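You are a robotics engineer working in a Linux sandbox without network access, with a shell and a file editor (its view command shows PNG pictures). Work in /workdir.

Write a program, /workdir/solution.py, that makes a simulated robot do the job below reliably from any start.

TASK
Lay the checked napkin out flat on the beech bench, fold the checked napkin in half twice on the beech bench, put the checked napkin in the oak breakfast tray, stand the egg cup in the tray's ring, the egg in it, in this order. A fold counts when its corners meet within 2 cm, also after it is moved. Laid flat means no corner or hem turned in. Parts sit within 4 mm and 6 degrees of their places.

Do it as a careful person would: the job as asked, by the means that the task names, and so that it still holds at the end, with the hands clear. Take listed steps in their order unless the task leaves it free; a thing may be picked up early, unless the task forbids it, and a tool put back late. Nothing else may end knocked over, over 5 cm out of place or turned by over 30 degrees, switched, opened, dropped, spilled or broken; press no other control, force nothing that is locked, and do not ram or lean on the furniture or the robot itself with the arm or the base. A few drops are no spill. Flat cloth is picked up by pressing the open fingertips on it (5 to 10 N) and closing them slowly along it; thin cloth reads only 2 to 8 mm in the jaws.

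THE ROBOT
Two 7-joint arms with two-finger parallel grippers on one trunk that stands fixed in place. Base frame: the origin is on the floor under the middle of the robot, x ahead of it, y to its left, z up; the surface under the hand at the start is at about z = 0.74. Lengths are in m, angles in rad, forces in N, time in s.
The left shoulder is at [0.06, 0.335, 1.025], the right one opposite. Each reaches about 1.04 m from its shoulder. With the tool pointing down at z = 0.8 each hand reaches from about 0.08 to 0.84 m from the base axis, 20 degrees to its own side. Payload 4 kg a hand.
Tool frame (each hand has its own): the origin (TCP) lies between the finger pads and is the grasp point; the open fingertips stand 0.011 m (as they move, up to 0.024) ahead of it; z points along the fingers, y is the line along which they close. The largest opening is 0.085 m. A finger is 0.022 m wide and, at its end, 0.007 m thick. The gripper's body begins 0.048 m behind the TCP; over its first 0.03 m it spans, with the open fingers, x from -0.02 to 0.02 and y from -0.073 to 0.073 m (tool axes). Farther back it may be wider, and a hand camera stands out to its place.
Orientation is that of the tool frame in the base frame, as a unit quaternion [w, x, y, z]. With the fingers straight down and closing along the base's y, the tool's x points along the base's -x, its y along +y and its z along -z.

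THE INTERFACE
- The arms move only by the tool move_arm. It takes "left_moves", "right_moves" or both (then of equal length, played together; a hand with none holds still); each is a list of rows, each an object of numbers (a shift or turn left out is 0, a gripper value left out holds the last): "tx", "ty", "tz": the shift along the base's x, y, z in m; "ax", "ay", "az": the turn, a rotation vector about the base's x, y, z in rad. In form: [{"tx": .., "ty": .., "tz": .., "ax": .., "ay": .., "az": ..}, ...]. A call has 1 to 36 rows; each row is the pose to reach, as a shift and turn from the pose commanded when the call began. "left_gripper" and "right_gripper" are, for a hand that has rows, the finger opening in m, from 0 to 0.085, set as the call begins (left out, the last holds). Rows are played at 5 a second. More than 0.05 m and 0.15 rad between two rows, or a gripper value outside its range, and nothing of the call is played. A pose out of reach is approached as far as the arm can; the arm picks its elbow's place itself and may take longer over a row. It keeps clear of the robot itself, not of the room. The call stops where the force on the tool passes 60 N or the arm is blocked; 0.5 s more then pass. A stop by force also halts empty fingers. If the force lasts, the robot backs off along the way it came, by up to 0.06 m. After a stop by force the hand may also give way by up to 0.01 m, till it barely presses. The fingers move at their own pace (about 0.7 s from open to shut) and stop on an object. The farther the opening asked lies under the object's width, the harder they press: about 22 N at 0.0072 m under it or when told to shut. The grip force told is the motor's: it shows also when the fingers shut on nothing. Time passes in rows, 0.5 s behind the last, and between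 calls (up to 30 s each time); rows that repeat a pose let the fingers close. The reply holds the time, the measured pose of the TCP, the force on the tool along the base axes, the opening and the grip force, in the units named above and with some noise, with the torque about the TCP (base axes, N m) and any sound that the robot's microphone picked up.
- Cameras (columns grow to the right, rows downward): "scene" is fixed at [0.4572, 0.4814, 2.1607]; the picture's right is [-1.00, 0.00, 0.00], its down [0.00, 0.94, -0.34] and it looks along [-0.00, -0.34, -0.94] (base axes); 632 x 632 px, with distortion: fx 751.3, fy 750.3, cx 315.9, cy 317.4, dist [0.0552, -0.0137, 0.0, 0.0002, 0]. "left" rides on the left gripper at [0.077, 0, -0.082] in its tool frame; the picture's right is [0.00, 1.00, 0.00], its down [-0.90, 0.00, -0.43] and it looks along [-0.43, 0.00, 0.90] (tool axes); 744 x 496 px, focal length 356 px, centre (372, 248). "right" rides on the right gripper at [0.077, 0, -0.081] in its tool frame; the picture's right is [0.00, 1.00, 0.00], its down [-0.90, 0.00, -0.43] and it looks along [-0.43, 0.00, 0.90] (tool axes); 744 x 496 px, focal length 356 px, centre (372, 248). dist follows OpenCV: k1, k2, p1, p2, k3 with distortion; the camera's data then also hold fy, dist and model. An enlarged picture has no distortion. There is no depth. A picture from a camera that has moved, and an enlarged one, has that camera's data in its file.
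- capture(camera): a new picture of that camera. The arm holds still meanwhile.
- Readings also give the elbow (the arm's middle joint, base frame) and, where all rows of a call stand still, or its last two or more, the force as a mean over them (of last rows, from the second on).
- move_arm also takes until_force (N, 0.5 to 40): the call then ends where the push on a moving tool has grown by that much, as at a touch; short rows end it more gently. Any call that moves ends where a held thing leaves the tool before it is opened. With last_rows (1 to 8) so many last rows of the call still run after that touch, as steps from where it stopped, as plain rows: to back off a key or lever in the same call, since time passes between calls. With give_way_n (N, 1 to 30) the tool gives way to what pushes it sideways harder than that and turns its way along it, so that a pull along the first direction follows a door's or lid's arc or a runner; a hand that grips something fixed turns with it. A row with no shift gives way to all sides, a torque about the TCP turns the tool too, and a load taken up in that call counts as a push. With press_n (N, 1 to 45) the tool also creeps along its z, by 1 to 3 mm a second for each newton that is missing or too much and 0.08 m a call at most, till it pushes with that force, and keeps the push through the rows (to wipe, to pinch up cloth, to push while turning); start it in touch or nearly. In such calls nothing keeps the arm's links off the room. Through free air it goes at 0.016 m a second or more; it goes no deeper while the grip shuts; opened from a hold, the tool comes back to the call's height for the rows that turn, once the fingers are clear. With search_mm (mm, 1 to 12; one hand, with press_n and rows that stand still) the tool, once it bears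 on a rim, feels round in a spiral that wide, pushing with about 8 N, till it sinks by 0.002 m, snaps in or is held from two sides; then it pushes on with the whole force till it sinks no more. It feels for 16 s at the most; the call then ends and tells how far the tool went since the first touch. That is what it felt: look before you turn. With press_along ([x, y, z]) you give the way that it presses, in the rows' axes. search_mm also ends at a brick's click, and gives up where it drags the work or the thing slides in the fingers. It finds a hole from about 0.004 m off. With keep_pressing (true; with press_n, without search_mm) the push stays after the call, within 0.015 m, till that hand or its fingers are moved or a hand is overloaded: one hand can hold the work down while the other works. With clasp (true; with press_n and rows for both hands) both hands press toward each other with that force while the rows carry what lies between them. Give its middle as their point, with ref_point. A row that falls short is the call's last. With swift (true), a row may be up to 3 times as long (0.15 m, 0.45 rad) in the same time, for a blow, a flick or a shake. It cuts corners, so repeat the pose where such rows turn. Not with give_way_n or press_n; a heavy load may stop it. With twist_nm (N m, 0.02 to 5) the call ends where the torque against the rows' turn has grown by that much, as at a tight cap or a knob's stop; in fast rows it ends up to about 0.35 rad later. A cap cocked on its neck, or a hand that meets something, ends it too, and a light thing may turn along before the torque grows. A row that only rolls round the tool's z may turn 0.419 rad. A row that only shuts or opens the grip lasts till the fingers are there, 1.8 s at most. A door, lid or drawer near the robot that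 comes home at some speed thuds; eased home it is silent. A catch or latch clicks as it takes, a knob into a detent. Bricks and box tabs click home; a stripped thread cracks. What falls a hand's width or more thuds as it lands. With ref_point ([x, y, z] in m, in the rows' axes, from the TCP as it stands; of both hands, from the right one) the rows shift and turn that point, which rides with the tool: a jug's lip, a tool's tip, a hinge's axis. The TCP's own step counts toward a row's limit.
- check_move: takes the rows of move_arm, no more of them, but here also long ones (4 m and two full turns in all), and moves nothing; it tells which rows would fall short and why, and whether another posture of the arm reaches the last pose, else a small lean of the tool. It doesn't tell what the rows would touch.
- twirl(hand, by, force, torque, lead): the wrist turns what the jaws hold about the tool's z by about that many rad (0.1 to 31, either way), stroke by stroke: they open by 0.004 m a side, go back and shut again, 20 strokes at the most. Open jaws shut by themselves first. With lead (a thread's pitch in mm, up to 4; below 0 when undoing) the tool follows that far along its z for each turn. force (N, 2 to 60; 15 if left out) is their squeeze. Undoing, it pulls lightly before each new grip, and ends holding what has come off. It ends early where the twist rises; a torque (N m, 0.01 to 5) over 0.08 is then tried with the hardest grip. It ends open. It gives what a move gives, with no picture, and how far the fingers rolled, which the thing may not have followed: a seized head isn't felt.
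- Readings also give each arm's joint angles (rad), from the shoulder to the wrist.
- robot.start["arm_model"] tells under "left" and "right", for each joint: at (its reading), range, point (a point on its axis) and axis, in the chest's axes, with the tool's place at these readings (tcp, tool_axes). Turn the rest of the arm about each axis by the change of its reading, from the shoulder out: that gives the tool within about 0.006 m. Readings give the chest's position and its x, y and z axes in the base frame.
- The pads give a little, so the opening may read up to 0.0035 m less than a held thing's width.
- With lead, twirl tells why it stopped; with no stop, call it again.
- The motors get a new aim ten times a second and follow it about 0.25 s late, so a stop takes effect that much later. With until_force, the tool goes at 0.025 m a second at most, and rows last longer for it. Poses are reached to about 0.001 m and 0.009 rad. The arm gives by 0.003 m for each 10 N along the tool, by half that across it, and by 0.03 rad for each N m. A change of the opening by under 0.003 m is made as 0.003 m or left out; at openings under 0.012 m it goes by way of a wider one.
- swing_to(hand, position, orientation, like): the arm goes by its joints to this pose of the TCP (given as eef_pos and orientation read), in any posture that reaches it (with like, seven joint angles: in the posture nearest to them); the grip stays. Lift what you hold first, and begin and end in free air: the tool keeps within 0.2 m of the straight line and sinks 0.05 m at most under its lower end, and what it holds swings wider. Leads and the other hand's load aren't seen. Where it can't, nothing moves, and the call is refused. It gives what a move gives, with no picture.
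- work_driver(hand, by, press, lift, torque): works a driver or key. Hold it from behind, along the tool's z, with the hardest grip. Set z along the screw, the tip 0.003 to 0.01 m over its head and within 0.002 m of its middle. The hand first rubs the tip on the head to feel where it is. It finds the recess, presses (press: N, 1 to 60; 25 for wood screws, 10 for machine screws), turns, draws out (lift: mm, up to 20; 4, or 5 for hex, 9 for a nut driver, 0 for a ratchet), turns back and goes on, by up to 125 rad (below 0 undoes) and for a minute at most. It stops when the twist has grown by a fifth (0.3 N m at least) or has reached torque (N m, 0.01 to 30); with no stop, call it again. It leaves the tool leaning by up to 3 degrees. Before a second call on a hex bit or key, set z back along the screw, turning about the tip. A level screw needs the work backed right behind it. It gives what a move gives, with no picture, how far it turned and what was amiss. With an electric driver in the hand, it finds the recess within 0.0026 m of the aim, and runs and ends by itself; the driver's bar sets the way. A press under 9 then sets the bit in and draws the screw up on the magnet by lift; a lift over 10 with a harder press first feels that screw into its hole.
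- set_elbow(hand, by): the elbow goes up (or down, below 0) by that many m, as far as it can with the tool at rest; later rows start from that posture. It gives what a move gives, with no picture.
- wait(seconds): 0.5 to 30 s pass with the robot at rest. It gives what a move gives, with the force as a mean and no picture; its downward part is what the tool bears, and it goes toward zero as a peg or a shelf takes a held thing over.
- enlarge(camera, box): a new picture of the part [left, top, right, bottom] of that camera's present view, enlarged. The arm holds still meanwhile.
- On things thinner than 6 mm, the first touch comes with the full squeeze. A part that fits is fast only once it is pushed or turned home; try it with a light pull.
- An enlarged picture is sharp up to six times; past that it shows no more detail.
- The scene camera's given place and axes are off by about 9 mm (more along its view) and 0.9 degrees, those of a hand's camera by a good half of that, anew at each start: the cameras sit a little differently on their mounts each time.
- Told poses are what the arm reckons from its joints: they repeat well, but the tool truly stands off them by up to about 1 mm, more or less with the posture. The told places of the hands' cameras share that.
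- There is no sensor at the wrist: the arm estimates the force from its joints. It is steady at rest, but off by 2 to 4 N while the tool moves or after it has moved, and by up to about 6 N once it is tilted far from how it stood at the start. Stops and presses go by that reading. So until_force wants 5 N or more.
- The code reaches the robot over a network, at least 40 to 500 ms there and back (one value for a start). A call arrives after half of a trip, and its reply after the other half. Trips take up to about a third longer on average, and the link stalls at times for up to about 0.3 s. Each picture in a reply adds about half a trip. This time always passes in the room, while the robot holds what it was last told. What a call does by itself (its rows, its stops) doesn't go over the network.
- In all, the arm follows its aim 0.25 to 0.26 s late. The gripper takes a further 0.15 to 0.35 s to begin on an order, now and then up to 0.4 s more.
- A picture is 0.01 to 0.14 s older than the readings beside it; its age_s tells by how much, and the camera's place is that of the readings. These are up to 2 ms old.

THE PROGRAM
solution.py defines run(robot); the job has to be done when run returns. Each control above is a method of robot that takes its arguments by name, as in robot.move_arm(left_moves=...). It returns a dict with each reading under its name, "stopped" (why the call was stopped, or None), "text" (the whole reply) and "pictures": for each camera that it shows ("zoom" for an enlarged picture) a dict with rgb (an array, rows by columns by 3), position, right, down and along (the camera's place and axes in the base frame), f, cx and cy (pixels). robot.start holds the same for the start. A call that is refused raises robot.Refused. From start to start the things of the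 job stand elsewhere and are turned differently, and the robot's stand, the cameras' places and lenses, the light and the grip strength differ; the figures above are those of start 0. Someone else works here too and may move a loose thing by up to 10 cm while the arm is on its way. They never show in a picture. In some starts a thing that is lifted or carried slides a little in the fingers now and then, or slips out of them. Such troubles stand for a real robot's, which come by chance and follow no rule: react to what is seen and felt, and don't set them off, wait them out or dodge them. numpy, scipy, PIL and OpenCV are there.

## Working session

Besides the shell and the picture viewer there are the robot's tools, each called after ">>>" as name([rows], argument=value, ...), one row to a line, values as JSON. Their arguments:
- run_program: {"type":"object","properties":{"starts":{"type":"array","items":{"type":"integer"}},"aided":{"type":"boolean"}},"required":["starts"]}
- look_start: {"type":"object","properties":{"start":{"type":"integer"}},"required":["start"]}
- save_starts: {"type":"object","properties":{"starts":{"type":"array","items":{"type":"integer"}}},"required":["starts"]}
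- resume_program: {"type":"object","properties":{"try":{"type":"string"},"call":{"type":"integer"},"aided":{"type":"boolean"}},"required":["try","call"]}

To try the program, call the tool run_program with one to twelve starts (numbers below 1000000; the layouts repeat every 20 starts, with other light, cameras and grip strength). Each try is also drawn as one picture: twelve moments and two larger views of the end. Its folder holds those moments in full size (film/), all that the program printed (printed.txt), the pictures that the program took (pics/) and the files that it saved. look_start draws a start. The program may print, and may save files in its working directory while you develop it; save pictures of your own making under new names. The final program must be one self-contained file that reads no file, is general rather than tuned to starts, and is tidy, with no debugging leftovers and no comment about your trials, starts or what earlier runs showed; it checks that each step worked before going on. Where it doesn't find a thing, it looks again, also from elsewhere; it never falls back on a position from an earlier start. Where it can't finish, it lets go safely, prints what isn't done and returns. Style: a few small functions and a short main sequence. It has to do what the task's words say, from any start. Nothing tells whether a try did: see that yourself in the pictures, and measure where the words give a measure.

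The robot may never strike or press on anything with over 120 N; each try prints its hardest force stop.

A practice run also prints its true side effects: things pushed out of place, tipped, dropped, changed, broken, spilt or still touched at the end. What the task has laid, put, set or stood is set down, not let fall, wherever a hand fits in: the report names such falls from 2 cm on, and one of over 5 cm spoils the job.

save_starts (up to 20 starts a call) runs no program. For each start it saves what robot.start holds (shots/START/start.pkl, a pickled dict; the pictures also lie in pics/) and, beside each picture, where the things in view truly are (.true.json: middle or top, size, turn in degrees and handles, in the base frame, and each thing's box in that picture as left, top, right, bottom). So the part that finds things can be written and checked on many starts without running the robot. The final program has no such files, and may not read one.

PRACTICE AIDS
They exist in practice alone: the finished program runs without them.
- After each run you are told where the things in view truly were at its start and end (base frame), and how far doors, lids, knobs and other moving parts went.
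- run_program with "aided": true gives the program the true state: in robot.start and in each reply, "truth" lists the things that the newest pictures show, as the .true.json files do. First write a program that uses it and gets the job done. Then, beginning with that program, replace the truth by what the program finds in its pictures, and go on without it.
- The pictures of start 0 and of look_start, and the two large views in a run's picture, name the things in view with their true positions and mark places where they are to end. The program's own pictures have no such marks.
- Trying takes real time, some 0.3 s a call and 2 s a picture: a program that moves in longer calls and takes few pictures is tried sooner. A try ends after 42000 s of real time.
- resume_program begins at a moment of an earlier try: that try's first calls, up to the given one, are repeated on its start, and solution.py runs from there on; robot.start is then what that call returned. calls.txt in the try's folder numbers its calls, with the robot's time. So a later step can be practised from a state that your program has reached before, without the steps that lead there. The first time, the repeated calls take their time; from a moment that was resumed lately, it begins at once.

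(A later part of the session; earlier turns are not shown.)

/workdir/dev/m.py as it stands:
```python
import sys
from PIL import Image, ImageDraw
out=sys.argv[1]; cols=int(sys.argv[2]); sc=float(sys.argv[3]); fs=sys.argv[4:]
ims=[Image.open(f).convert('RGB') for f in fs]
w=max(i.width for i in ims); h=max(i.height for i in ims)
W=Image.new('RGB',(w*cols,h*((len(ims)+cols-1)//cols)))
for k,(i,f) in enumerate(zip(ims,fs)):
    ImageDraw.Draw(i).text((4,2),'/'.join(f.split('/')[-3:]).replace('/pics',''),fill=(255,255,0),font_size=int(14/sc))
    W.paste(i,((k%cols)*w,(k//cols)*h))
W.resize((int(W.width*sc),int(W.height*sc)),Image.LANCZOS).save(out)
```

>>> run_program(starts=[20,21,22,23,24,25,27,29,32,34,37,39], aided=true)

```text
start 20: the program ran to its end; ended at 334 s after 136 calls; force stops 0; side effects: napkin is still touched; picture: runs/035_start20/film.png
truly, at the start (base frame, m): checked napkin middle [0.657, -0.38, 0.758], its own corners [[0.707, -0.352, 0.74], [0.75, -0.432, 0.742], [0.629, -0.442, 0.74], [0.566, -0.248, 0.741]], 27% lying open; beech bench top [0.685, 0.14, 0.74], turned -90.0 degrees; oak breakfast tray top [0.543, 0.32, 0.746], turned -90.0 degrees; egg cup middle [0.405, -0.386, 0.771], turned 0.0 degrees; boiled egg middle [0.405, -0.296, 0.777], turned 0.0 degrees; egg board middle [0.405, -0.341, 0.752], turned 0.0 degrees; oak breakfast tray middle [0.505, 0.32, 0.751], turned -90.0 degrees
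truly, at the end (base frame, m): checked napkin middle [0.56, 0.038, 0.747], its own corners [[0.449, -0.037, 0.742], [0.565, -0.019, 0.74], [0.537, -0.091, 0.745], [0.457, -0.043, 0.745]], 29% lying open; beech bench top [0.685, 0.14, 0.74], turned -90.0 degrees; oak breakfast tray top [0.543, 0.32, 0.746], turned -90.0 degrees; egg cup middle [0.405, -0.386, 0.771], turned 0.0 degrees; boiled egg middle [0.405, -0.296, 0.777], turned 0.0 degrees; oak breakfast tray middle [0.505, 0.32, 0.751], turned -90.0 degrees; egg board middle [0.405, -0.341, 0.752], turned 0.0 degrees
variant False 0.034 a
[6] t=12 seen 0.27 | true 0.27 [175 91 121 204] top 0.796
  > open_out
[31] t=73 seen 0.80 | true 0.79 [331 373 195 353] top 0.764
  > hang_flat
[44] t=112 seen 0.77 | true 0.77 [363 358 188 350] top 0.765
  > hang_flat
[57] t=149 seen 0.88 [48 46 9 89] [365 337 317 362] [-35 -97 39 91] | true 0.88 [350 362 309 287] top 0.77
  > hang_flat
[70] t=188 seen 0.89 [72 79 1 7] [373 366 324 362] [79 -55 -23 93] | true 0.89 [368 363 292 362] top 0.758
  > hang_flat
[83] t=225 seen 0.97 [6 30 91 86] [370 358 371 363] [7 93 91 96] | true 0.96 [368 361 372 361] top 0.754
  > smooth
[90] t=240 seen 0.99 [88 79 90 87] [373 375 368 377] [83 95 90 95] | true 0.98 [373 374 369 375] top 0.748
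  > fold_once
  pinch moved [[21, 1], [-19, 0], [-20, -3], [20, -1]] [0.0019, 0.0019]
[108] t=276 seen 0.51 [94 91 39 36] [382 187 380 189] [93 96 46 97] | true 0.5 [376 4 371 3] top 0.754
  > fold_again
  pinch moved [[1, -21], [7, -12], [5, 14], [2, 19]] [0.0029, 0.0026]
[128] t=319 seen 0.30 | true 0.3 [11 117 77 94] top 0.776
[128] FOLD 2 [501, -42, 743] [[-53 12 -1] [63 27 -3] [35 -44 3] [-45 5 2]] max 117 0.3 0.776 
  [136] ['pinch', 'lift', 'go'] stopped in row 3 (left hand): the held thing left the tool; the commanded pose is now the measured one []
END stopped in row 3 (left hand): the held thing left the tool; the commanded pose is now the measured one

start 21: the program ran to its end; ended at 275 s after 133 calls; force stops 0; side effects: none; picture: runs/035_start21/film.png
truly, at the start (base frame, m): checked napkin middle [0.663, -0.198, 0.757], its own corners [[0.692, -0.161, 0.741], [0.765, -0.231, 0.741], [0.7, -0.305, 0.741], [0.517, -0.113, 0.741]], 31% lying open; beech bench top [0.685, 0.24, 0.74], turned -90.0 degrees; oak breakfast tray top [0.543, 0.42, 0.746], turned -90.0 degrees; egg cup middle [0.369, -0.265, 0.771], turned -38.0 degrees; boiled egg middle [0.369, -0.183, 0.777], turned 56.0 degrees; egg board middle [0.415, -0.24, 0.752], turned 0.0 degrees; oak breakfast tray middle [0.505, 0.42, 0.751], turned -90.0 degrees
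truly, at the end (base frame, m): checked napkin middle [0.547, 0.383, 0.752], its own corners [[0.426, 0.33, 0.747], [0.429, 0.326, 0.747], [0.515, 0.286, 0.741], [0.53, 0.257, 0.751]], 30% lying open; beech bench top [0.685, 0.24, 0.74], turned -90.0 degrees; oak breakfast tray top [0.543, 0.42, 0.746], turned -90.0 degrees; egg cup middle [0.369, -0.265, 0.771], turned -38.0 degrees; boiled egg middle [0.369, -0.183, 0.777], turned 56.0 degrees; oak breakfast tray middle [0.505, 0.42, 0.751], turned -90.0 degrees; egg board middle [0.415, -0.24, 0.752], turned 0.0 degrees
variant True 0.034 b
[6] t=12 seen 0.32 | true 0.31 [181 101 98 265] top 0.797
  > open_out
[31] t=71 seen 0.59 | true 0.59 [354 374 249 356] top 0.772
  > hang_flat
[44] t=101 seen 0.93 [32 63 84 95] [320 368 377 375] [86 -67 72 5] | true 0.92 [360 297 369 377] top 0.762
  > smooth
[51] t=115 seen 0.95 [73 86 82 96] [343 370 373 367] [92 6 78 92] | true 0.94 [360 322 369 373] top 0.759
  > smooth
[58] t=129 seen 0.97 [0 80 81 95] [359 369 374 384] [-29 64 76 92] | true 0.95 [361 316 371 373] top 0.757
  > hang_flat
[71] t=160 seen 0.96 [91 85 0 6] [371 371 346 374] [92 32 -58 33] | true 0.96 [367 372 373 346] top 0.755
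  > smooth
[78] t=176 seen 1.00 [93 80 84 93] [368 372 375 376] [93 89 97 96] | true 0.99 [371 368 377 375] top 0.748
  > fold_once
  pinch moved [[22, -2], [20, 0], [-20, 2], [-17, 1]] [0.002, 0.002]
[96] t=210 seen 0.51 [30 86 56 62] [386 186 375 189] [94 96 56 68] | true 0.51 [3 371 5 378] top 0.748
  > fold_again
  pinch moved [[1, 20], [2, -18], [8, -8], [9, 10]] [0.0036, 0.0024]
[116] t=250 seen 0.29 | true 0.3 [132 4 80 63] top 0.777
[116] FOLD 2 [504, 55, 741] [[-51 12 0] [-49 16 0] [31 10 0] [70 -39 0]] max 132 0.3 0.777 
[125] carry pinched [505, 53, 741] [[-52 11 0] [-49 14 0] [30 12 0] [71 -39 0]] max 133 0.28 0.775 [0.0016, 0.0853]
[127] mid [486, 197, 741] [[-51 23 1] [-48 23 0] [32 4 0] [67 -49 0]] max 138 0.26 0.843 [0.0016, 0.0853]
[129] laid [475, 300, 746] [[-49 30 1] [-46 26 1] [40 -14 -5] [55 -43 5]] max 127 0.3 0.782 [0.0016, 0.0853]
[133] t=275 seen 0.32 | true 0.3 [127 5 95 34] top 0.782
[133] TRAY [475, 300, 746] [[-49 30 1] [-46 26 1] [40 -14 -5] [55 -43 5]] max 127 0.3 0.782 
goal [0.541 0.423]

start 22: the program ran to its end; ended at 209 s after 90 calls; force stops 0; side effects: breakfast tray is still touched; napkin is still touched; picture: runs/035_start22/film.png
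truly, at the start (base frame, m): checked napkin middle [0.558, -0.334, 0.759], its own corners [[0.585, -0.296, 0.741], [0.645, -0.388, 0.741], [0.528, -0.406, 0.741], [0.434, -0.224, 0.741]], 27% lying open; beech bench top [0.585, 0.19, 0.74], turned -90.0 degrees; oak breakfast tray top [0.443, 0.37, 0.746], turned -90.0 degrees; egg cup middle [0.307, -0.345, 0.771], turned 163.0 degrees; boiled egg middle [0.314, -0.264, 0.777], turned 2.0 degrees; egg board middle [0.315, -0.309, 0.752], turned 2.0 degrees; oak breakfast tray middle [0.405, 0.37, 0.751], turned -90.0 degrees
truly, at the end (base frame, m): checked napkin middle [0.457, 0.093, 0.747], its own corners [[0.351, 0.018, 0.741], [0.33, 0.049, 0.741], [0.461, 0.023, 0.741], [0.43, -0.037, 0.741]], 30% lying open; oak breakfast tray top [0.443, 0.37, 0.746], turned -90.0 degrees; egg cup middle [0.307, -0.345, 0.771], turned 163.0 degrees; boiled egg middle [0.314, -0.264, 0.777], turned 2.0 degrees; oak breakfast tray middle [0.405, 0.37, 0.751], turned -90.0 degrees
variant False 0.039 c
[6] t=12 seen 0.26 | true 0.27 [167 110 118 205] top 0.805
  > open_out
[31] t=75 seen 0.61 | true 0.6 [359 370 232 363] top 0.769
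  > hang_flat
[44] t=112 seen 0.95 [22 32 78 95] [374 343 374 362] [25 73 92 94] | true 0.95 [339 369 363 374] top 0.754
  > smooth
[51] t=126 seen 0.98 [89 77 76 95] [376 368 370 370] [78 79 94 94] | true 0.99 [366 372 372 373] top 0.747
  > fold_once
  pinch moved [[18, -5], [17, -1], [-20, 0], [-21, 0]] [0.0024, 0.002]
[69] t=160 seen 0.51 [0 88 57 56] [392 185 372 190] [-11 88 52 -61] | true 0.5 [3 377 5 375] top 0.748
  > fold_again
  pinch moved [[-2, 21], [-1, -22], [2, -16], [-2, 19]] [0.0028, 0.002]
[87] t=200 seen 0.31 | true 0.3 [95 38 134 69] top 0.769
[87] FOLD 2 [392, 13, 741] [[-42 4 0] [-62 36 0] [69 10 0] [36 -51 0]] max 134 0.3 0.769 
END a hand fell short of its place

start 23: the program ran to its end; ended at 381 s after 175 calls; force stops 0; side effects: napkin is still touched; picture: runs/035_start23/film.png
truly, at the start (base frame, m): checked napkin middle [0.678, -0.306, 0.758], its own corners [[0.712, -0.262, 0.74], [0.785, -0.334, 0.745], [0.676, -0.399, 0.741], [0.541, -0.22, 0.741]], 28% lying open; beech bench top [0.685, 0.19, 0.74], turned -90.0 degrees; oak breakfast tray top [0.543, 0.37, 0.746], turned -90.0 degrees; egg cup middle [0.37, -0.343, 0.771], turned -147.0 degrees; boiled egg middle [0.401, -0.243, 0.777], turned 5.0 degrees; egg board middle [0.405, -0.288, 0.752], turned 5.0 degrees; oak breakfast tray middle [0.505, 0.37, 0.751], turned -90.0 degrees
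truly, at the end (base frame, m): checked napkin middle [0.627, -0.227, 0.757], its own corners [[0.56, -0.001, 0.75], [0.665, -0.141, 0.74], [0.635, -0.399, 0.814], [0.66, -0.256, 0.747]], 40% lying open; beech bench top [0.685, 0.19, 0.74], turned -90.0 degrees; oak breakfast tray top [0.543, 0.37, 0.746], turned -90.0 degrees; egg cup middle [0.37, -0.343, 0.771], turned -147.0 degrees; boiled egg middle [0.401, -0.243, 0.777], turned 5.0 degrees; egg board middle [0.405, -0.288, 0.752], turned 5.0 degrees
variant True 0.039 a
[8] t=13 seen 0.29 | true 0.28 [176 103 127 224] top 0.797
  > open_out
[33] t=68 seen 0.50 | true 0.49 [353 331 264 363] top 0.777
  > hang_flat
[46] t=96 seen 0.77 | true 0.76 [359 230 298 316] top 0.776
  > hang_flat
[59] t=128 seen 0.81 | true 0.8 [203 276 307 369] top 0.763
  > hang_flat
[72] t=160 seen 0.83 | true 0.82 [270 303 313 347] top 0.769
  > hang_flat
[85] t=188 seen 0.80 | true 0.79 [263 296 313 319] top 0.769
  > hang_flat
[98] t=217 seen 0.75 [7 12 79 16] [283 340 313 350] [84 36 40 -96] | true 0.73 [325 279 333 286] top 0.774
  > hang_flat
spreading: a pinch took no cloth
  > set_down
[112] t=241 seen 0.74 [11 20 40 1] [330 336 261 338] [93 46 -25 -94] | true 0.73 [319 236 325 333] top 0.769
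  > hang_flat
[125] t=270 seen 0.77 [2 19 71 0] [280 341 335 333] [96 20 -73 -81] | true 0.76 [307 305 336 277] top 0.774
  > hang_flat
[138] t=299 seen 0.67 | true 0.66 [253 176 294 318] top 0.774
  > hang_flat
[151] t=327 seen 0.77 | true 0.76 [330 325 277 254] top 0.769
  > hang_flat
[164] t=355 seen 0.63 | true 0.61 [287 294 282 126] top 0.772
  > open_out
END time limit

start 24: the program ran to its end; ended at 381 s after 147 calls; force stops 0; side effects: none; picture: runs/035_start24/film.png
truly, at the start (base frame, m): checked napkin middle [0.65, -0.148, 0.761], its own corners [[0.682, -0.119, 0.741], [0.749, -0.199, 0.747], [0.635, -0.222, 0.764], [0.526, -0.049, 0.743]], 21% lying open; beech bench top [0.685, 0.29, 0.74], turned -90.0 degrees; oak breakfast tray top [0.543, 0.47, 0.746], turned -90.0 degrees; egg cup middle [0.408, -0.234, 0.771], turned -5.0 degrees; boiled egg middle [0.366, -0.156, 0.777], turned -52.0 degrees; egg board middle [0.411, -0.189, 0.752], turned -5.0 degrees; oak breakfast tray middle [0.505, 0.47, 0.751], turned -90.0 degrees
truly, at the end (base frame, m): checked napkin middle [0.503, 0.123, 0.742], its own corners [[0.35, 0.314, 0.743], [0.364, -0.046, 0.743], [0.675, -0.077, 0.741], [0.68, 0.289, 0.741]], 91% lying open; beech bench top [0.685, 0.29, 0.74], turned -90.0 degrees; oak breakfast tray top [0.543, 0.47, 0.746], turned -90.0 degrees; egg cup middle [0.408, -0.234, 0.771], turned -5.0 degrees; boiled egg middle [0.366, -0.156, 0.777], turned -52.0 degrees; oak breakfast tray middle [0.505, 0.47, 0.751], turned -90.0 degrees; egg board middle [0.411, -0.189, 0.752], turned -5.0 degrees
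variant False 0.044 b
[6] t=12 seen 0.22 | true 0.21 [171 105 118 206] top 0.829
  > open_out
spreading: a pinch took no cloth
  > set_down
[33] t=83 seen 0.30 | true 0.3 [169 66 74 148] top 0.801
  > open_out
[58] t=153 seen 0.42 | true 0.42 [220 231 302 161] top 0.783
  > open_out
[83] t=216 seen 0.37 | true 0.37 [273 294 256 232] top 0.775
  > open_out
[108] t=282 seen 0.42 | true 0.42 [251 216 309 215] top 0.793
  > open_out
[133] t=338 seen 0.56 | true 0.57 [268 354 340 351] top 0.757
  > hang_flat
[146] t=376 seen 0.92 [20 77 85 30] [360 343 364 341] [-98 92 57 -97] | true 0.91 [331 360 313 366] top 0.758
  > hang_flat
END time limit

start 25: the program ran to its end; ended at 380 s after 151 calls; force stops 0; side effects: napkin is still touched; picture: runs/035_start25/film.png
truly, at the start (base frame, m): checked napkin middle [0.669, -0.277, 0.758], its own corners [[0.713, -0.241, 0.741], [0.757, -0.342, 0.742], [0.645, -0.369, 0.741], [0.58, -0.162, 0.741]], 27% lying open; beech bench top [0.685, 0.19, 0.74], turned -90.0 degrees; oak breakfast tray top [0.543, 0.37, 0.746], turned -90.0 degrees; egg cup middle [0.398, -0.35, 0.771], turned -8.0 degrees; boiled egg middle [0.411, -0.261, 0.777], turned -8.0 degrees; egg board middle [0.404, -0.305, 0.752], turned -8.0 degrees; oak breakfast tray middle [0.505, 0.37, 0.751], turned -90.0 degrees
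truly, at the end (base frame, m): checked napkin middle [0.532, 0.0, 0.746], its own corners [[0.413, -0.128, 0.742], [0.433, 0.122, 0.756], [0.68, 0.135, 0.751], [0.709, -0.12, 0.741]], 61% lying open; beech bench top [0.685, 0.19, 0.74], turned -90.0 degrees; oak breakfast tray top [0.543, 0.37, 0.746], turned -90.0 degrees; egg cup middle [0.398, -0.35, 0.771], turned -8.0 degrees; boiled egg middle [0.411, -0.261, 0.777], turned -8.0 degrees; oak breakfast tray middle [0.505, 0.37, 0.751], turned -90.0 degrees; egg board middle [0.404, -0.305, 0.752], turned -8.0 degrees
variant True 0.044 c
[6] t=12 seen 0.26 | true 0.27 [155 110 115 217] top 0.796
  > open_out
  [24] ['spread', 'open_out', 'pinch'] stopped in row 1 (left hand): the held thing left the tool; the commanded pose is now the measured one []
spreading: stopped in row 1 (left hand): the held thing left the tool; the commanded pose is now the measured one
  > set_down
[31] t=78 seen 0.22 | true 0.22 [166 99 164 158] top 0.789
  > open_out
[56] t=142 seen 0.39 | true 0.39 [281 253 210 290] top 0.789
  > hang_flat
[69] t=175 seen 0.76 | true 0.76 [354 329 217 331] top 0.77
  > open_out
[94] t=236 seen 0.38 | true 0.37 [218 297 223 267] top 0.771
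  > open_out
[119] t=299 seen 0.45 | true 0.45 [270 339 318 318] top 0.776
  > hang_flat
[132] t=333 seen 0.44 | true 0.45 [151 135 139 349] top 0.773
  > hang_flat
[145] t=367 seen 0.66 | true 0.66 [298 251 224 317] top 0.771
  > hang_flat
END time limit

start 27: the program ran to its end; ended at 382 s after 150 calls; force stops 0; side effects: napkin is still touched; picture: runs/035_start27/film.png
truly, at the start (base frame, m): checked napkin middle [0.586, -0.203, 0.758], its own corners [[0.624, -0.159, 0.741], [0.69, -0.226, 0.741], [0.589, -0.291, 0.74], [0.45, -0.105, 0.741]], 28% lying open; beech bench top [0.585, 0.24, 0.74], turned -90.0 degrees; oak breakfast tray top [0.443, 0.42, 0.746], turned -90.0 degrees; egg cup middle [0.288, -0.276, 0.771], turned 8.0 degrees; boiled egg middle [0.275, -0.187, 0.777], turned 8.0 degrees; egg board middle [0.282, -0.232, 0.752], turned 8.0 degrees; oak breakfast tray middle [0.405, 0.42, 0.751], turned -90.0 degrees
truly, at the end (base frame, m): checked napkin middle [0.489, 0.086, 0.742], its own corners [[0.667, -0.057, 0.742], [0.331, -0.087, 0.741], [0.336, 0.27, 0.745], [0.679, 0.262, 0.745]], 87% lying open; beech bench top [0.585, 0.24, 0.74], turned -90.0 degrees; oak breakfast tray top [0.443, 0.42, 0.746], turned -90.0 degrees; egg cup middle [0.288, -0.276, 0.771], turned 8.0 degrees; boiled egg middle [0.275, -0.187, 0.777], turned 8.0 degrees; egg board middle [0.282, -0.232, 0.752], turned 8.0 degrees; oak breakfast tray middle [0.405, 0.42, 0.751], turned -90.0 degrees
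variant False 0.034 a
[6] t=12 seen 0.28 | true 0.28 [182 94 120 232] top 0.797
  > open_out
[32] t=72 seen 0.59 | true 0.59 [354 371 246 355] top 0.773
  > hang_flat
[45] t=109 seen 0.97 [23 49 74 94] [361 363 369 355] [12 79 97 94] | true 0.96 [367 367 355 371] top 0.754
  > smooth
[52] t=123 seen 0.99 | true 0.98 [373 375 368 371] top 0.746
  > hang_flat
[65] t=159 seen 0.92 [85 83 88 87] [377 346 374 340] [92 89 50 96] | true 0.92 [315 376 327 366] top 0.76
  > smooth
[72] t=173 seen 0.92 [89 88 86 93] [379 348 377 343] [93 90 71 96] | true 0.92 [316 378 345 368] top 0.764
  > smooth
[79] t=188 seen 0.93 [88 89 77 76] [378 347 378 350] [94 91 73 91] | true 0.93 [315 377 350 373] top 0.759
  > hang_flat
[92] t=224 seen 0.98 [4 34 84 81] [366 369 368 346] [15 90 95 94] | true 0.98 [369 369 347 374] top 0.754
  > smooth
[99] t=239 seen 0.99 | true 0.99 [375 373 370 373] top 0.747
  > hang_flat
[112] t=278 seen 0.92 [83 82 39 53] [372 356 382 342] [87 89 65 95] | true 0.92 [359 372 342 339] top 0.766
  > smooth
[119] t=294 seen 0.92 [87 80 0 35] [371 351 343 360] [81 68 31 94] | true 0.91 [362 374 364 320] top 0.756
  > smooth
[128] t=313 seen 0.92 [83 80 11 52] [372 362 351 357] [83 68 -49 96] | true 0.91 [358 373 361 337] top 0.754
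  > hang_flat
[141] t=350 seen 0.93 [20 61 15 75] [365 358 353 361] [-97 60 -80 92] | true 0.92 [362 358 358 352] top 0.765
  > hang_flat
END time limit

start 29: the program ran to its end; ended at 382 s after 149 calls; force stops 0; side effects: napkin is still touched; picture: runs/035_start29/film.png
truly, at the start (base frame, m): checked napkin middle [0.645, -0.366, 0.758], its own corners [[0.687, -0.33, 0.741], [0.738, -0.405, 0.743], [0.624, -0.445, 0.74], [0.543, -0.239, 0.741]], 31% lying open; beech bench top [0.635, 0.09, 0.74], turned -90.0 degrees; oak breakfast tray top [0.493, 0.27, 0.746], turned -90.0 degrees; egg cup middle [0.345, -0.441, 0.771], turned 4.0 degrees; boiled egg middle [0.344, -0.361, 0.777], turned -2.0 degrees; egg board middle [0.343, -0.406, 0.752], turned -2.0 degrees; oak breakfast tray middle [0.455, 0.27, 0.751], turned -90.0 degrees
truly, at the end (base frame, m): checked napkin middle [0.523, -0.101, 0.744], its own corners [[0.354, -0.248, 0.751], [0.332, 0.02, 0.752], [0.693, 0.101, 0.743], [0.712, -0.274, 0.741]], 90% lying open; beech bench top [0.635, 0.09, 0.74], turned -90.0 degrees; oak breakfast tray top [0.493, 0.27, 0.746], turned -90.0 degrees; egg cup middle [0.345, -0.441, 0.771], turned 4.0 degrees; boiled egg middle [0.344, -0.361, 0.777], turned -2.0 degrees; egg board middle [0.343, -0.406, 0.752], turned -2.0 degrees; oak breakfast tray middle [0.455, 0.27, 0.751], turned -90.0 degrees
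variant True 0.034 b
[6] t=13 seen 0.31 | true 0.31 [170 91 121 221] top 0.798
  > open_out
[31] t=85 seen 0.56 | true 0.56 [364 334 225 362] top 0.77
  > hang_flat
[44] t=120 seen 0.77 | true 0.77 [284 337 300 330] top 0.777
  > hang_flat
[57] t=153 seen 0.61 | true 0.62 [205 367 269 254] top 0.78
  > hang_flat
[70] t=188 seen 0.94 [1 25 2 95] [339 353 368 378] [65 -91 -16 23] | true 0.94 [350 339 372 373] top 0.755
  > hang_flat
[83] t=220 seen 0.95 [73 54 16 26] [372 342 338 374] [85 -36 30 65] | true 0.95 [337 372 371 349] top 0.757
  > hang_flat
[96] t=252 seen 0.93 [25 10 10 72] [332 352 360 376] [62 -69 57 7] | true 0.93 [351 333 371 367] top 0.755
  > hang_flat
[109] t=285 seen 0.93 [75 41 26 24] [367 342 332 374] [85 -65 37 68] | true 0.93 [336 368 369 343] top 0.759
  > hang_flat
[122] t=318 seen 0.92 [26 31 12 79] [314 355 363 373] [63 -34 73 18] | true 0.91 [348 295 368 369] top 0.764
  > hang_flat
[135] t=350 seen 0.94 [73 65 4 8] [364 346 339 375] [85 -27 83 48] | true 0.93 [344 365 370 344] top 0.759
  > smooth
[142] t=367 seen 0.98 [77 61 12 88] [362 361 375 376] [90 -25 76 94] | true 0.98 [358 365 373 374] top 0.75
  > hang_flat
END time limit

start 32: the program ran to its end; ended at 381 s after 159 calls; force stops 0; side effects: none; picture: runs/035_start32/film.png
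truly, at the start (base frame, m): checked napkin middle [0.633, -0.38, 0.761], its own corners [[0.654, -0.326, 0.74], [0.74, -0.392, 0.741], [0.658, -0.467, 0.747], [0.494, -0.309, 0.741]], 23% lying open; beech bench top [0.635, 0.14, 0.74], turned -90.0 degrees; oak breakfast tray top [0.493, 0.32, 0.746], turned -90.0 degrees; egg cup middle [0.331, -0.392, 0.771], turned 78.0 degrees; boiled egg middle [0.352, -0.294, 0.777], turned 6.0 degrees; egg board middle [0.357, -0.338, 0.752], turned 6.0 degrees; oak breakfast tray middle [0.455, 0.32, 0.751], turned -90.0 degrees
truly, at the end (base frame, m): checked napkin middle [0.478, -0.016, 0.742], its own corners [[0.628, 0.174, 0.741], [0.634, -0.2, 0.741], [0.328, -0.204, 0.741], [0.299, 0.159, 0.744]], 89% lying open; beech bench top [0.635, 0.14, 0.74], turned -90.0 degrees; oak breakfast tray top [0.493, 0.32, 0.746], turned -90.0 degrees; egg cup middle [0.331, -0.392, 0.771], turned 78.0 degrees; boiled egg middle [0.352, -0.294, 0.777], turned 6.0 degrees; egg board middle [0.357, -0.338, 0.752], turned 6.0 degrees; oak breakfast tray middle [0.455, 0.32, 0.751], turned -90.0 degrees
variant False 0.039 c
[7] t=19 seen 0.22 | true 0.23 [161 108 111 228] top 0.805
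  > open_out
[32] t=81 seen 0.34 | true 0.34 [328 99 272 65] top 0.779
  > open_out
[57] t=136 seen 0.65 | true 0.64 [217 356 357 375] top 0.768
  > hang_flat
[70] t=170 seen 0.94 [34 14 59 88] [365 357 371 348] [-97 53 67 92] | true 0.93 [355 373 352 353] top 0.759
  > hang_flat
[83] t=205 seen 0.91 [87 84 79 50] [375 344 369 354] [96 89 56 92] | true 0.91 [348 363 311 369] top 0.765
  > smooth
[90] t=219 seen 0.93 [81 82 61 42] [372 341 374 368] [95 91 -96 88] | true 0.92 [366 372 311 368] top 0.759
  > smooth
[99] t=235 seen 0.93 [82 86 49 33] [372 341 375 368] [97 90 -95 92] | true 0.92 [364 372 311 369] top 0.759
  > hang_flat
[112] t=271 seen 0.97 [32 35 82 89] [375 354 376 350] [-25 97 82 96] | true 0.96 [347 375 352 365] top 0.756
  > smooth
[119] t=285 seen 1.00 | true 0.99 [355 374 373 373] top 0.747
  > hang_flat
[132] t=319 seen 0.92 [89 88 83 0] [375 344 370 344] [95 96 81 96] | true 0.91 [342 366 313 375] top 0.764
  > smooth
[139] t=335 seen 0.94 [90 92 59 33] [374 343 375 376] [96 96 -98 91] | true 0.93 [366 368 313 373] top 0.758
  > smooth
[148] t=351 seen 0.93 [89 91 55 10] [375 341 374 372] [97 97 -91 91] | true 0.93 [361 369 313 373] top 0.759
  > hang_flat
END time limit

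start 34: the program ran to its end; ended at 205 s after 97 calls; force stops 0; side effects: napkin is still touched; picture: runs/035_start34/film.png
truly, at the start (base frame, m): checked napkin middle [0.579, -0.349, 0.758], its own corners [[0.608, -0.276, 0.745], [0.68, -0.346, 0.743], [0.608, -0.473, 0.741], [0.411, -0.302, 0.741]], 30% lying open; beech bench top [0.585, 0.19, 0.74], turned -90.0 degrees; oak breakfast tray top [0.443, 0.37, 0.746], turned -90.0 degrees; egg cup middle [0.299, -0.333, 0.771], turned -8.0 degrees; boiled egg middle [0.312, -0.244, 0.777], turned -8.0 degrees; oak breakfast tray middle [0.405, 0.37, 0.751], turned -90.0 degrees; egg board middle [0.305, -0.288, 0.752], turned -8.0 degrees
truly, at the end (base frame, m): checked napkin middle [0.481, 0.083, 0.751], its own corners [[0.349, 0.017, 0.741], [0.348, 0.021, 0.741], [0.489, 0.037, 0.741], [0.478, -0.05, 0.741]], 30% lying open; beech bench top [0.585, 0.19, 0.74], turned -90.0 degrees; oak breakfast tray top [0.443, 0.37, 0.746], turned -90.0 degrees; egg cup middle [0.299, -0.333, 0.771], turned -8.0 degrees; boiled egg middle [0.312, -0.244, 0.777], turned -8.0 degrees; oak breakfast tray middle [0.405, 0.37, 0.751], turned -90.0 degrees; egg board middle [0.305, -0.288, 0.752], turned -8.0 degrees
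variant True 0.039 a
[6] t=12 seen 0.30 | true 0.3 [199 100 146 261] top 0.801
  > open_out
[31] t=74 seen 0.59 | true 0.58 [358 368 247 338] top 0.77
  > hang_flat
[44] t=103 seen 0.94 [7 37 78 93] [336 369 374 374] [84 -10 94 26] | true 0.94 [366 337 367 374] top 0.755
  > smooth
[51] t=117 seen 0.98 [91 72 77 93] [375 371 371 370] [83 78 96 94] | true 0.98 [372 374 370 371] top 0.747
  > fold_once
  pinch moved [[20, -2], [16, -1], [-21, 3], [-19, -1]] [0.0023, 0.0023]
[69] t=150 seen 0.50 [92 80 57 32] [378 185 373 188] [89 92 41 94] | true 0.51 [4 373 1 376] top 0.75
  > fold_again
  pinch moved [[-3, 20], [-1, -19], [8, -7], [-3, 20]] [0.0021, 0.0021]
[89] t=192 seen 0.32 | true 0.33 [146 4 142 87] top 0.792
[89] FOLD 2 [416, 8, 741] [[-67 12 0] [-68 16 0] [73 29 0] [62 -57 0]] max 149 0.33 0.792 
  [97] ['pinch', 'lift', 'go'] stopped in row 3 (left hand): the held thing left the tool; the commanded pose is now the measured one []
END stopped in row 3 (left hand): the held thing left the tool; the commanded pose is now the measured one

start 37: the program ran to its end; ended at 381 s after 173 calls; force stops 0; side effects: napkin is still touched; picture: runs/035_start37/film.png
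truly, at the start (base frame, m): checked napkin middle [0.702, -0.287, 0.762], its own corners [[0.747, -0.261, 0.741], [0.788, -0.345, 0.765], [0.657, -0.343, 0.747], [0.614, -0.151, 0.741]], 21% lying open; beech bench top [0.685, 0.19, 0.74], turned -90.0 degrees; oak breakfast tray top [0.543, 0.37, 0.746], turned -90.0 degrees; egg cup middle [0.381, -0.349, 0.771], turned -11.0 degrees; boiled egg middle [0.398, -0.261, 0.777], turned -11.0 degrees; egg board middle [0.389, -0.305, 0.752], turned -11.0 degrees; oak breakfast tray middle [0.505, 0.37, 0.751], turned -90.0 degrees
truly, at the end (base frame, m): checked napkin middle [0.55, 0.331, 0.753], its own corners [[0.427, 0.275, 0.749], [0.434, 0.276, 0.747], [0.518, 0.235, 0.741], [0.517, 0.204, 0.758]], 30% lying open; beech bench top [0.685, 0.19, 0.74], turned -90.0 degrees; oak breakfast tray top [0.543, 0.37, 0.746], turned -90.0 degrees; egg cup middle [0.381, -0.349, 0.771], turned -11.0 degrees; boiled egg middle [0.398, -0.261, 0.777], turned -11.0 degrees; oak breakfast tray middle [0.505, 0.37, 0.751], turned -90.0 degrees; egg board middle [0.389, -0.305, 0.752], turned -11.0 degrees
variant False 0.044 b
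[6] t=12 seen 0.21 | true 0.21 [173 97 132 197] top 0.821
  > open_out
[31] t=72 seen 0.65 | true 0.64 [350 375 194 348] top 0.773
  > hang_flat
[44] t=108 seen 0.90 [82 84 75 92] [375 343 375 344] [27 67 94 98] | true 0.91 [313 358 330 373] top 0.75
  > smooth
[51] t=122 seen 0.90 [58 69 72 91] [378 345 373 342] [48 63 94 98] | true 0.91 [312 362 329 371] top 0.747
  > smooth
[60] t=138 seen 0.92 [0 16 73 92] [429 327 374 334] [10 62 91 89] | true 0.91 [311 363 328 371] top 0.746
  > hang_flat
  [67] ['pinch', 'lift', 'go'] stopped in row 3 (left hand): the held thing left the tool; the commanded pose is now the measured one []
spreading: stopped in row 3 (left hand): the held thing left the tool; the commanded pose is now the measured one
  > set_down
[74] t=168 seen 0.90 | true 0.88 [289 362 320 367] top 0.756
  > hang_flat
[87] t=206 seen 0.95 [89 81 24 38] [374 365 341 371] [87 93 -92 -91] | true 0.95 [375 362 336 365] top 0.763
  > smooth
[96] t=226 seen 0.94 | true 0.93 [361 350 369 375] top 0.769
  > hang_flat
[109] t=263 seen 0.94 [88 85 80 74] [379 346 362 354] [87 89 -75 96] | true 0.94 [349 374 355 360] top 0.757
  > smooth
[116] t=278 seen 0.96 [91 89 89 85] [376 347 382 370] [93 91 -30 98] | true 0.97 [346 373 367 375] top 0.754
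  > smooth
[123] t=292 seen 0.99 [92 89 81 90] [379 375 371 372] [93 94 86 98] | true 1.0 [371 373 369 369] top 0.751
  > fold_once
  pinch moved [[19, -1], [21, 0], [-18, 2], [-20, -2]] [0.0021, 0.0021]
[141] t=322 seen 0.51 [0 92 35 51] [392 188 375 184] [41 97 28 82] | true 0.52 [6 375 12 373] top 0.752
  > fold_again
  pinch moved [[-7, 26], [4, -20], [9, -10], [0, 16]] [0.0032, 0.0021]
[159] t=360 seen 0.30 | true 0.3 [113 5 83 47] top 0.773
[159] FOLD 2 [499, -3, 744] [[-48 15 -2] [-43 17 -3] [39 6 -3] [52 -38 6]] max 113 0.3 0.773 
[168] carry pinched [500, -4, 741] [[-48 15 1] [-43 16 0] [38 8 0] [55 -39 0]] max 116 0.27 0.781 [0.0018, 0.0851]
[170] mid [482, 146, 741] [[-50 31 1] [-42 30 0] [46 -21 0] [48 -41 0]] max 122 0.25 0.854 [0.0018, 0.0851]
[172] laid [474, 247, 749] [[-47 27 0] [-40 29 -2] [44 -12 -8] [43 -43 9]] max 114 0.3 0.776 [0.0018, 0.0851]
END time limit

start 39: the program ran to its end; ended at 218 s after 105 calls; force stops 0; side effects: none; picture: runs/035_start39/film.png
truly, at the start (base frame, m): checked napkin middle [0.681, -0.225, 0.757], its own corners [[0.708, -0.175, 0.74], [0.768, -0.28, 0.754], [0.668, -0.316, 0.741], [0.555, -0.125, 0.742]], 30% lying open; beech bench top [0.685, 0.29, 0.74], turned -90.0 degrees; oak breakfast tray top [0.543, 0.47, 0.746], turned -90.0 degrees; egg cup middle [0.37, -0.221, 0.771], turned 134.0 degrees; boiled egg middle [0.414, -0.144, 0.777], turned 1.0 degrees; egg board middle [0.415, -0.189, 0.752], turned 1.0 degrees; oak breakfast tray middle [0.505, 0.47, 0.751], turned -90.0 degrees
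truly, at the end (base frame, m): checked napkin middle [0.505, 0.447, 0.753], its own corners [[0.398, 0.376, 0.748], [0.391, 0.372, 0.747], [0.5, 0.326, 0.767], [0.517, 0.324, 0.776]], 29% lying open; beech bench top [0.685, 0.29, 0.74], turned -90.0 degrees; oak breakfast tray top [0.543, 0.471, 0.746], turned -90.0 degrees; egg cup middle [0.37, -0.221, 0.771], turned 134.0 degrees; boiled egg middle [0.414, -0.144, 0.777], turned 1.0 degrees; oak breakfast tray middle [0.505, 0.471, 0.751], turned -90.0 degrees; egg board middle [0.415, -0.189, 0.752], turned 1.0 degrees
variant True 0.044 c
[6] t=11 seen 0.31 | true 0.3 [161 122 107 222] top 0.799
  > open_out
[32] t=75 seen 0.74 | true 0.73 [354 374 149 358] top 0.765
  > hang_flat
[45] t=103 seen 0.95 [0 26 77 95] [319 366 374 373] [-7 17 89 -15] | true 0.94 [365 339 368 371] top 0.753
  > smooth
[52] t=118 seen 0.98 [89 84 81 95] [374 369 369 372] [88 86 95 93] | true 0.98 [371 374 371 367] top 0.748
  > fold_once
  pinch moved [[23, -1], [21, -1], [-29, 8], [-17, 1]] [0.0019, 0.0019]
[70] t=150 seen 0.50 [42 83 57 40] [385 187 379 188] [60 89 28 25] | true 0.51 [2 375 6 375] top 0.756
  > fold_again
  pinch moved [[1, 20], [0, -21], [8, -9], [9, 10]] [0.0032, 0.0019]
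[88] t=186 seen 0.28 [34 72 10 25] [183 213 191 188] [90 -94 -17 4] | true 0.28 [122 6 117 49] top 0.77
[88] FOLD 2 [454, 66, 742] [[-58 6 -1] [-59 12 -2] [58 16 -2] [58 -33 3]] max 125 0.28 0.77 
[97] carry pinched [454, 64, 741] [[-54 9 0] [-60 9 0] [57 16 0] [57 -33 0]] max 125 0.25 0.783 [0.0029, 0.0019]
[99] mid [460, 200, 742] [[-52 24 0] [-60 22 -1] [51 -23 -1] [60 -25 0]] max 130 0.25 0.805 [0.0029, 0.0019]
[101] laid [452, 350, 760] [[-53 26 -12] [-61 22 -13] [48 -24 7] [65 -26 16]] max 138 0.27 0.78 [0.0029, 0.0016]
[105] t=218 seen 0.31 | true 0.29 [133 8 120 19] top 0.776
[105] TRAY [452, 350, 760] [[-53 26 -12] [-60 22 -13] [48 -24 7] [66 -26 16]] max 138 0.29 0.776 
goal [0.49  0.472]
```

```bash
cd /workdir; N=1,9 SZ=200 python3 dev/sv.py 8 0.28 'survey' 035_start23 035_start27 035_start29 035_start32 035_start25
```

```text
(no output)
```

View /tmp/a.png

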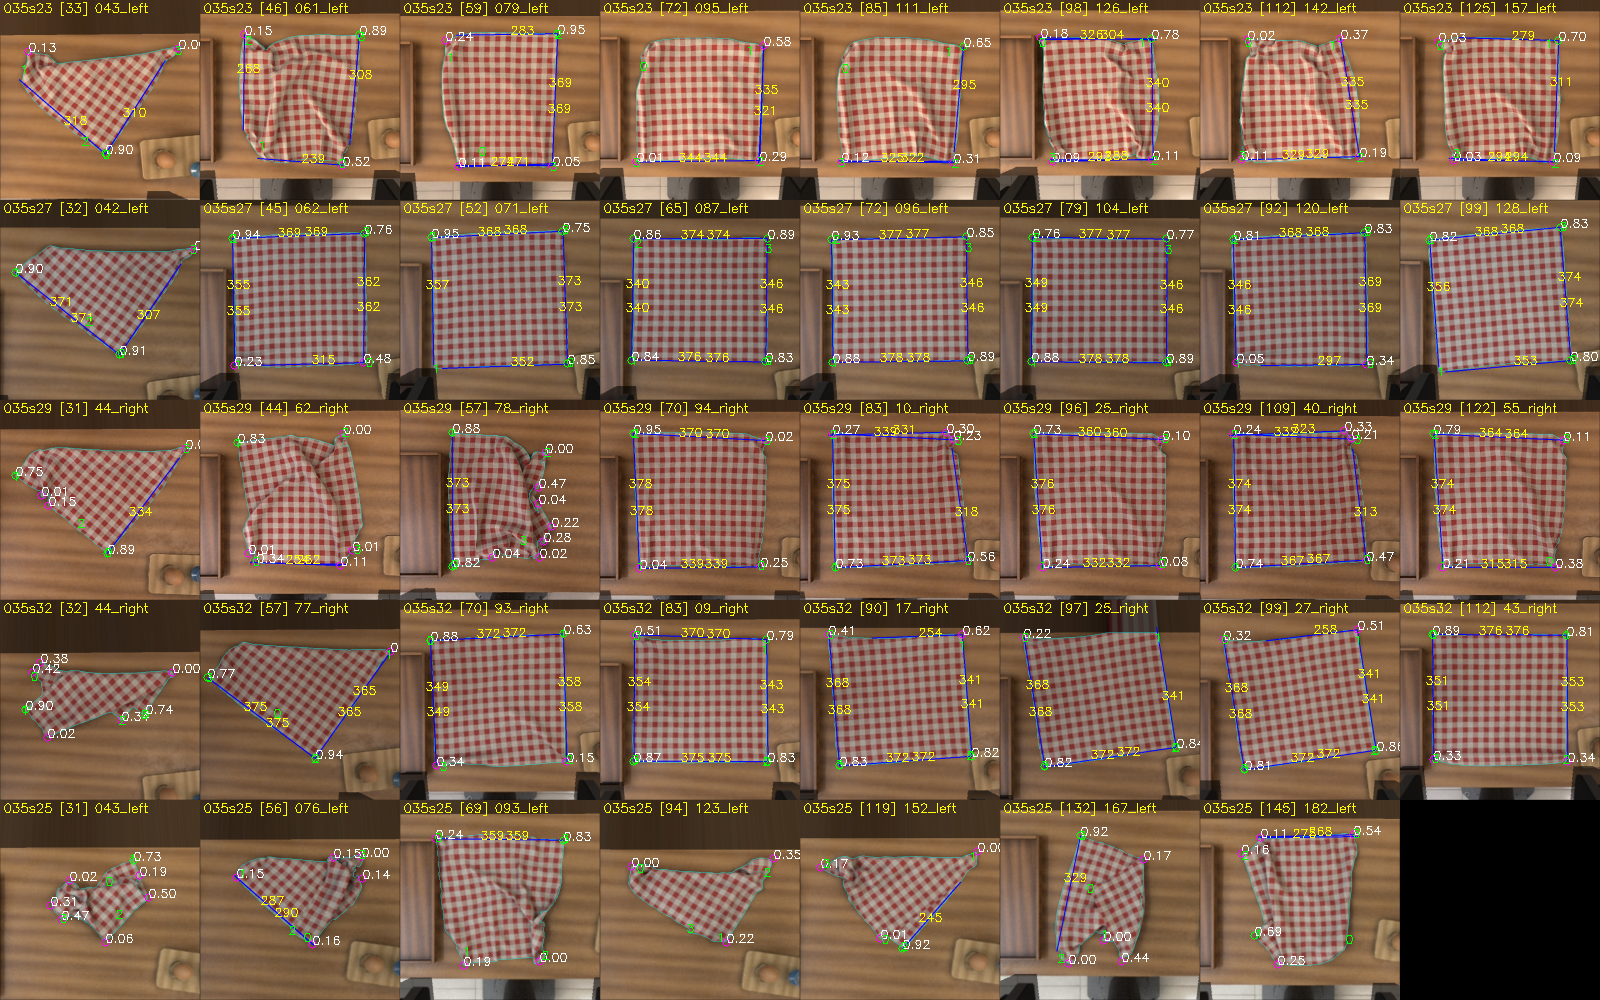

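```bash
cd /workdir; tail -1 runs/035_start23/log.txt | cut -c1-100; grep -o 'real=[0-9]*' runs/035_start23/log.txt | tail -1; F=""; for s in 20 21 22 34 37 39; do F="$F $(ls -tr runs/035_start$s/pics/*zoom.png | sort -t/ -k4 -n | tail -2)"; done; python3 dev/m.py /tmp/a.png 4 0.52 $F
```

```text
      NAPKIN [[560, -1, 750], [665, -141, 740], [635, -399, 814], [660, -256, 747]] 0.4 0.829
real=2784
```

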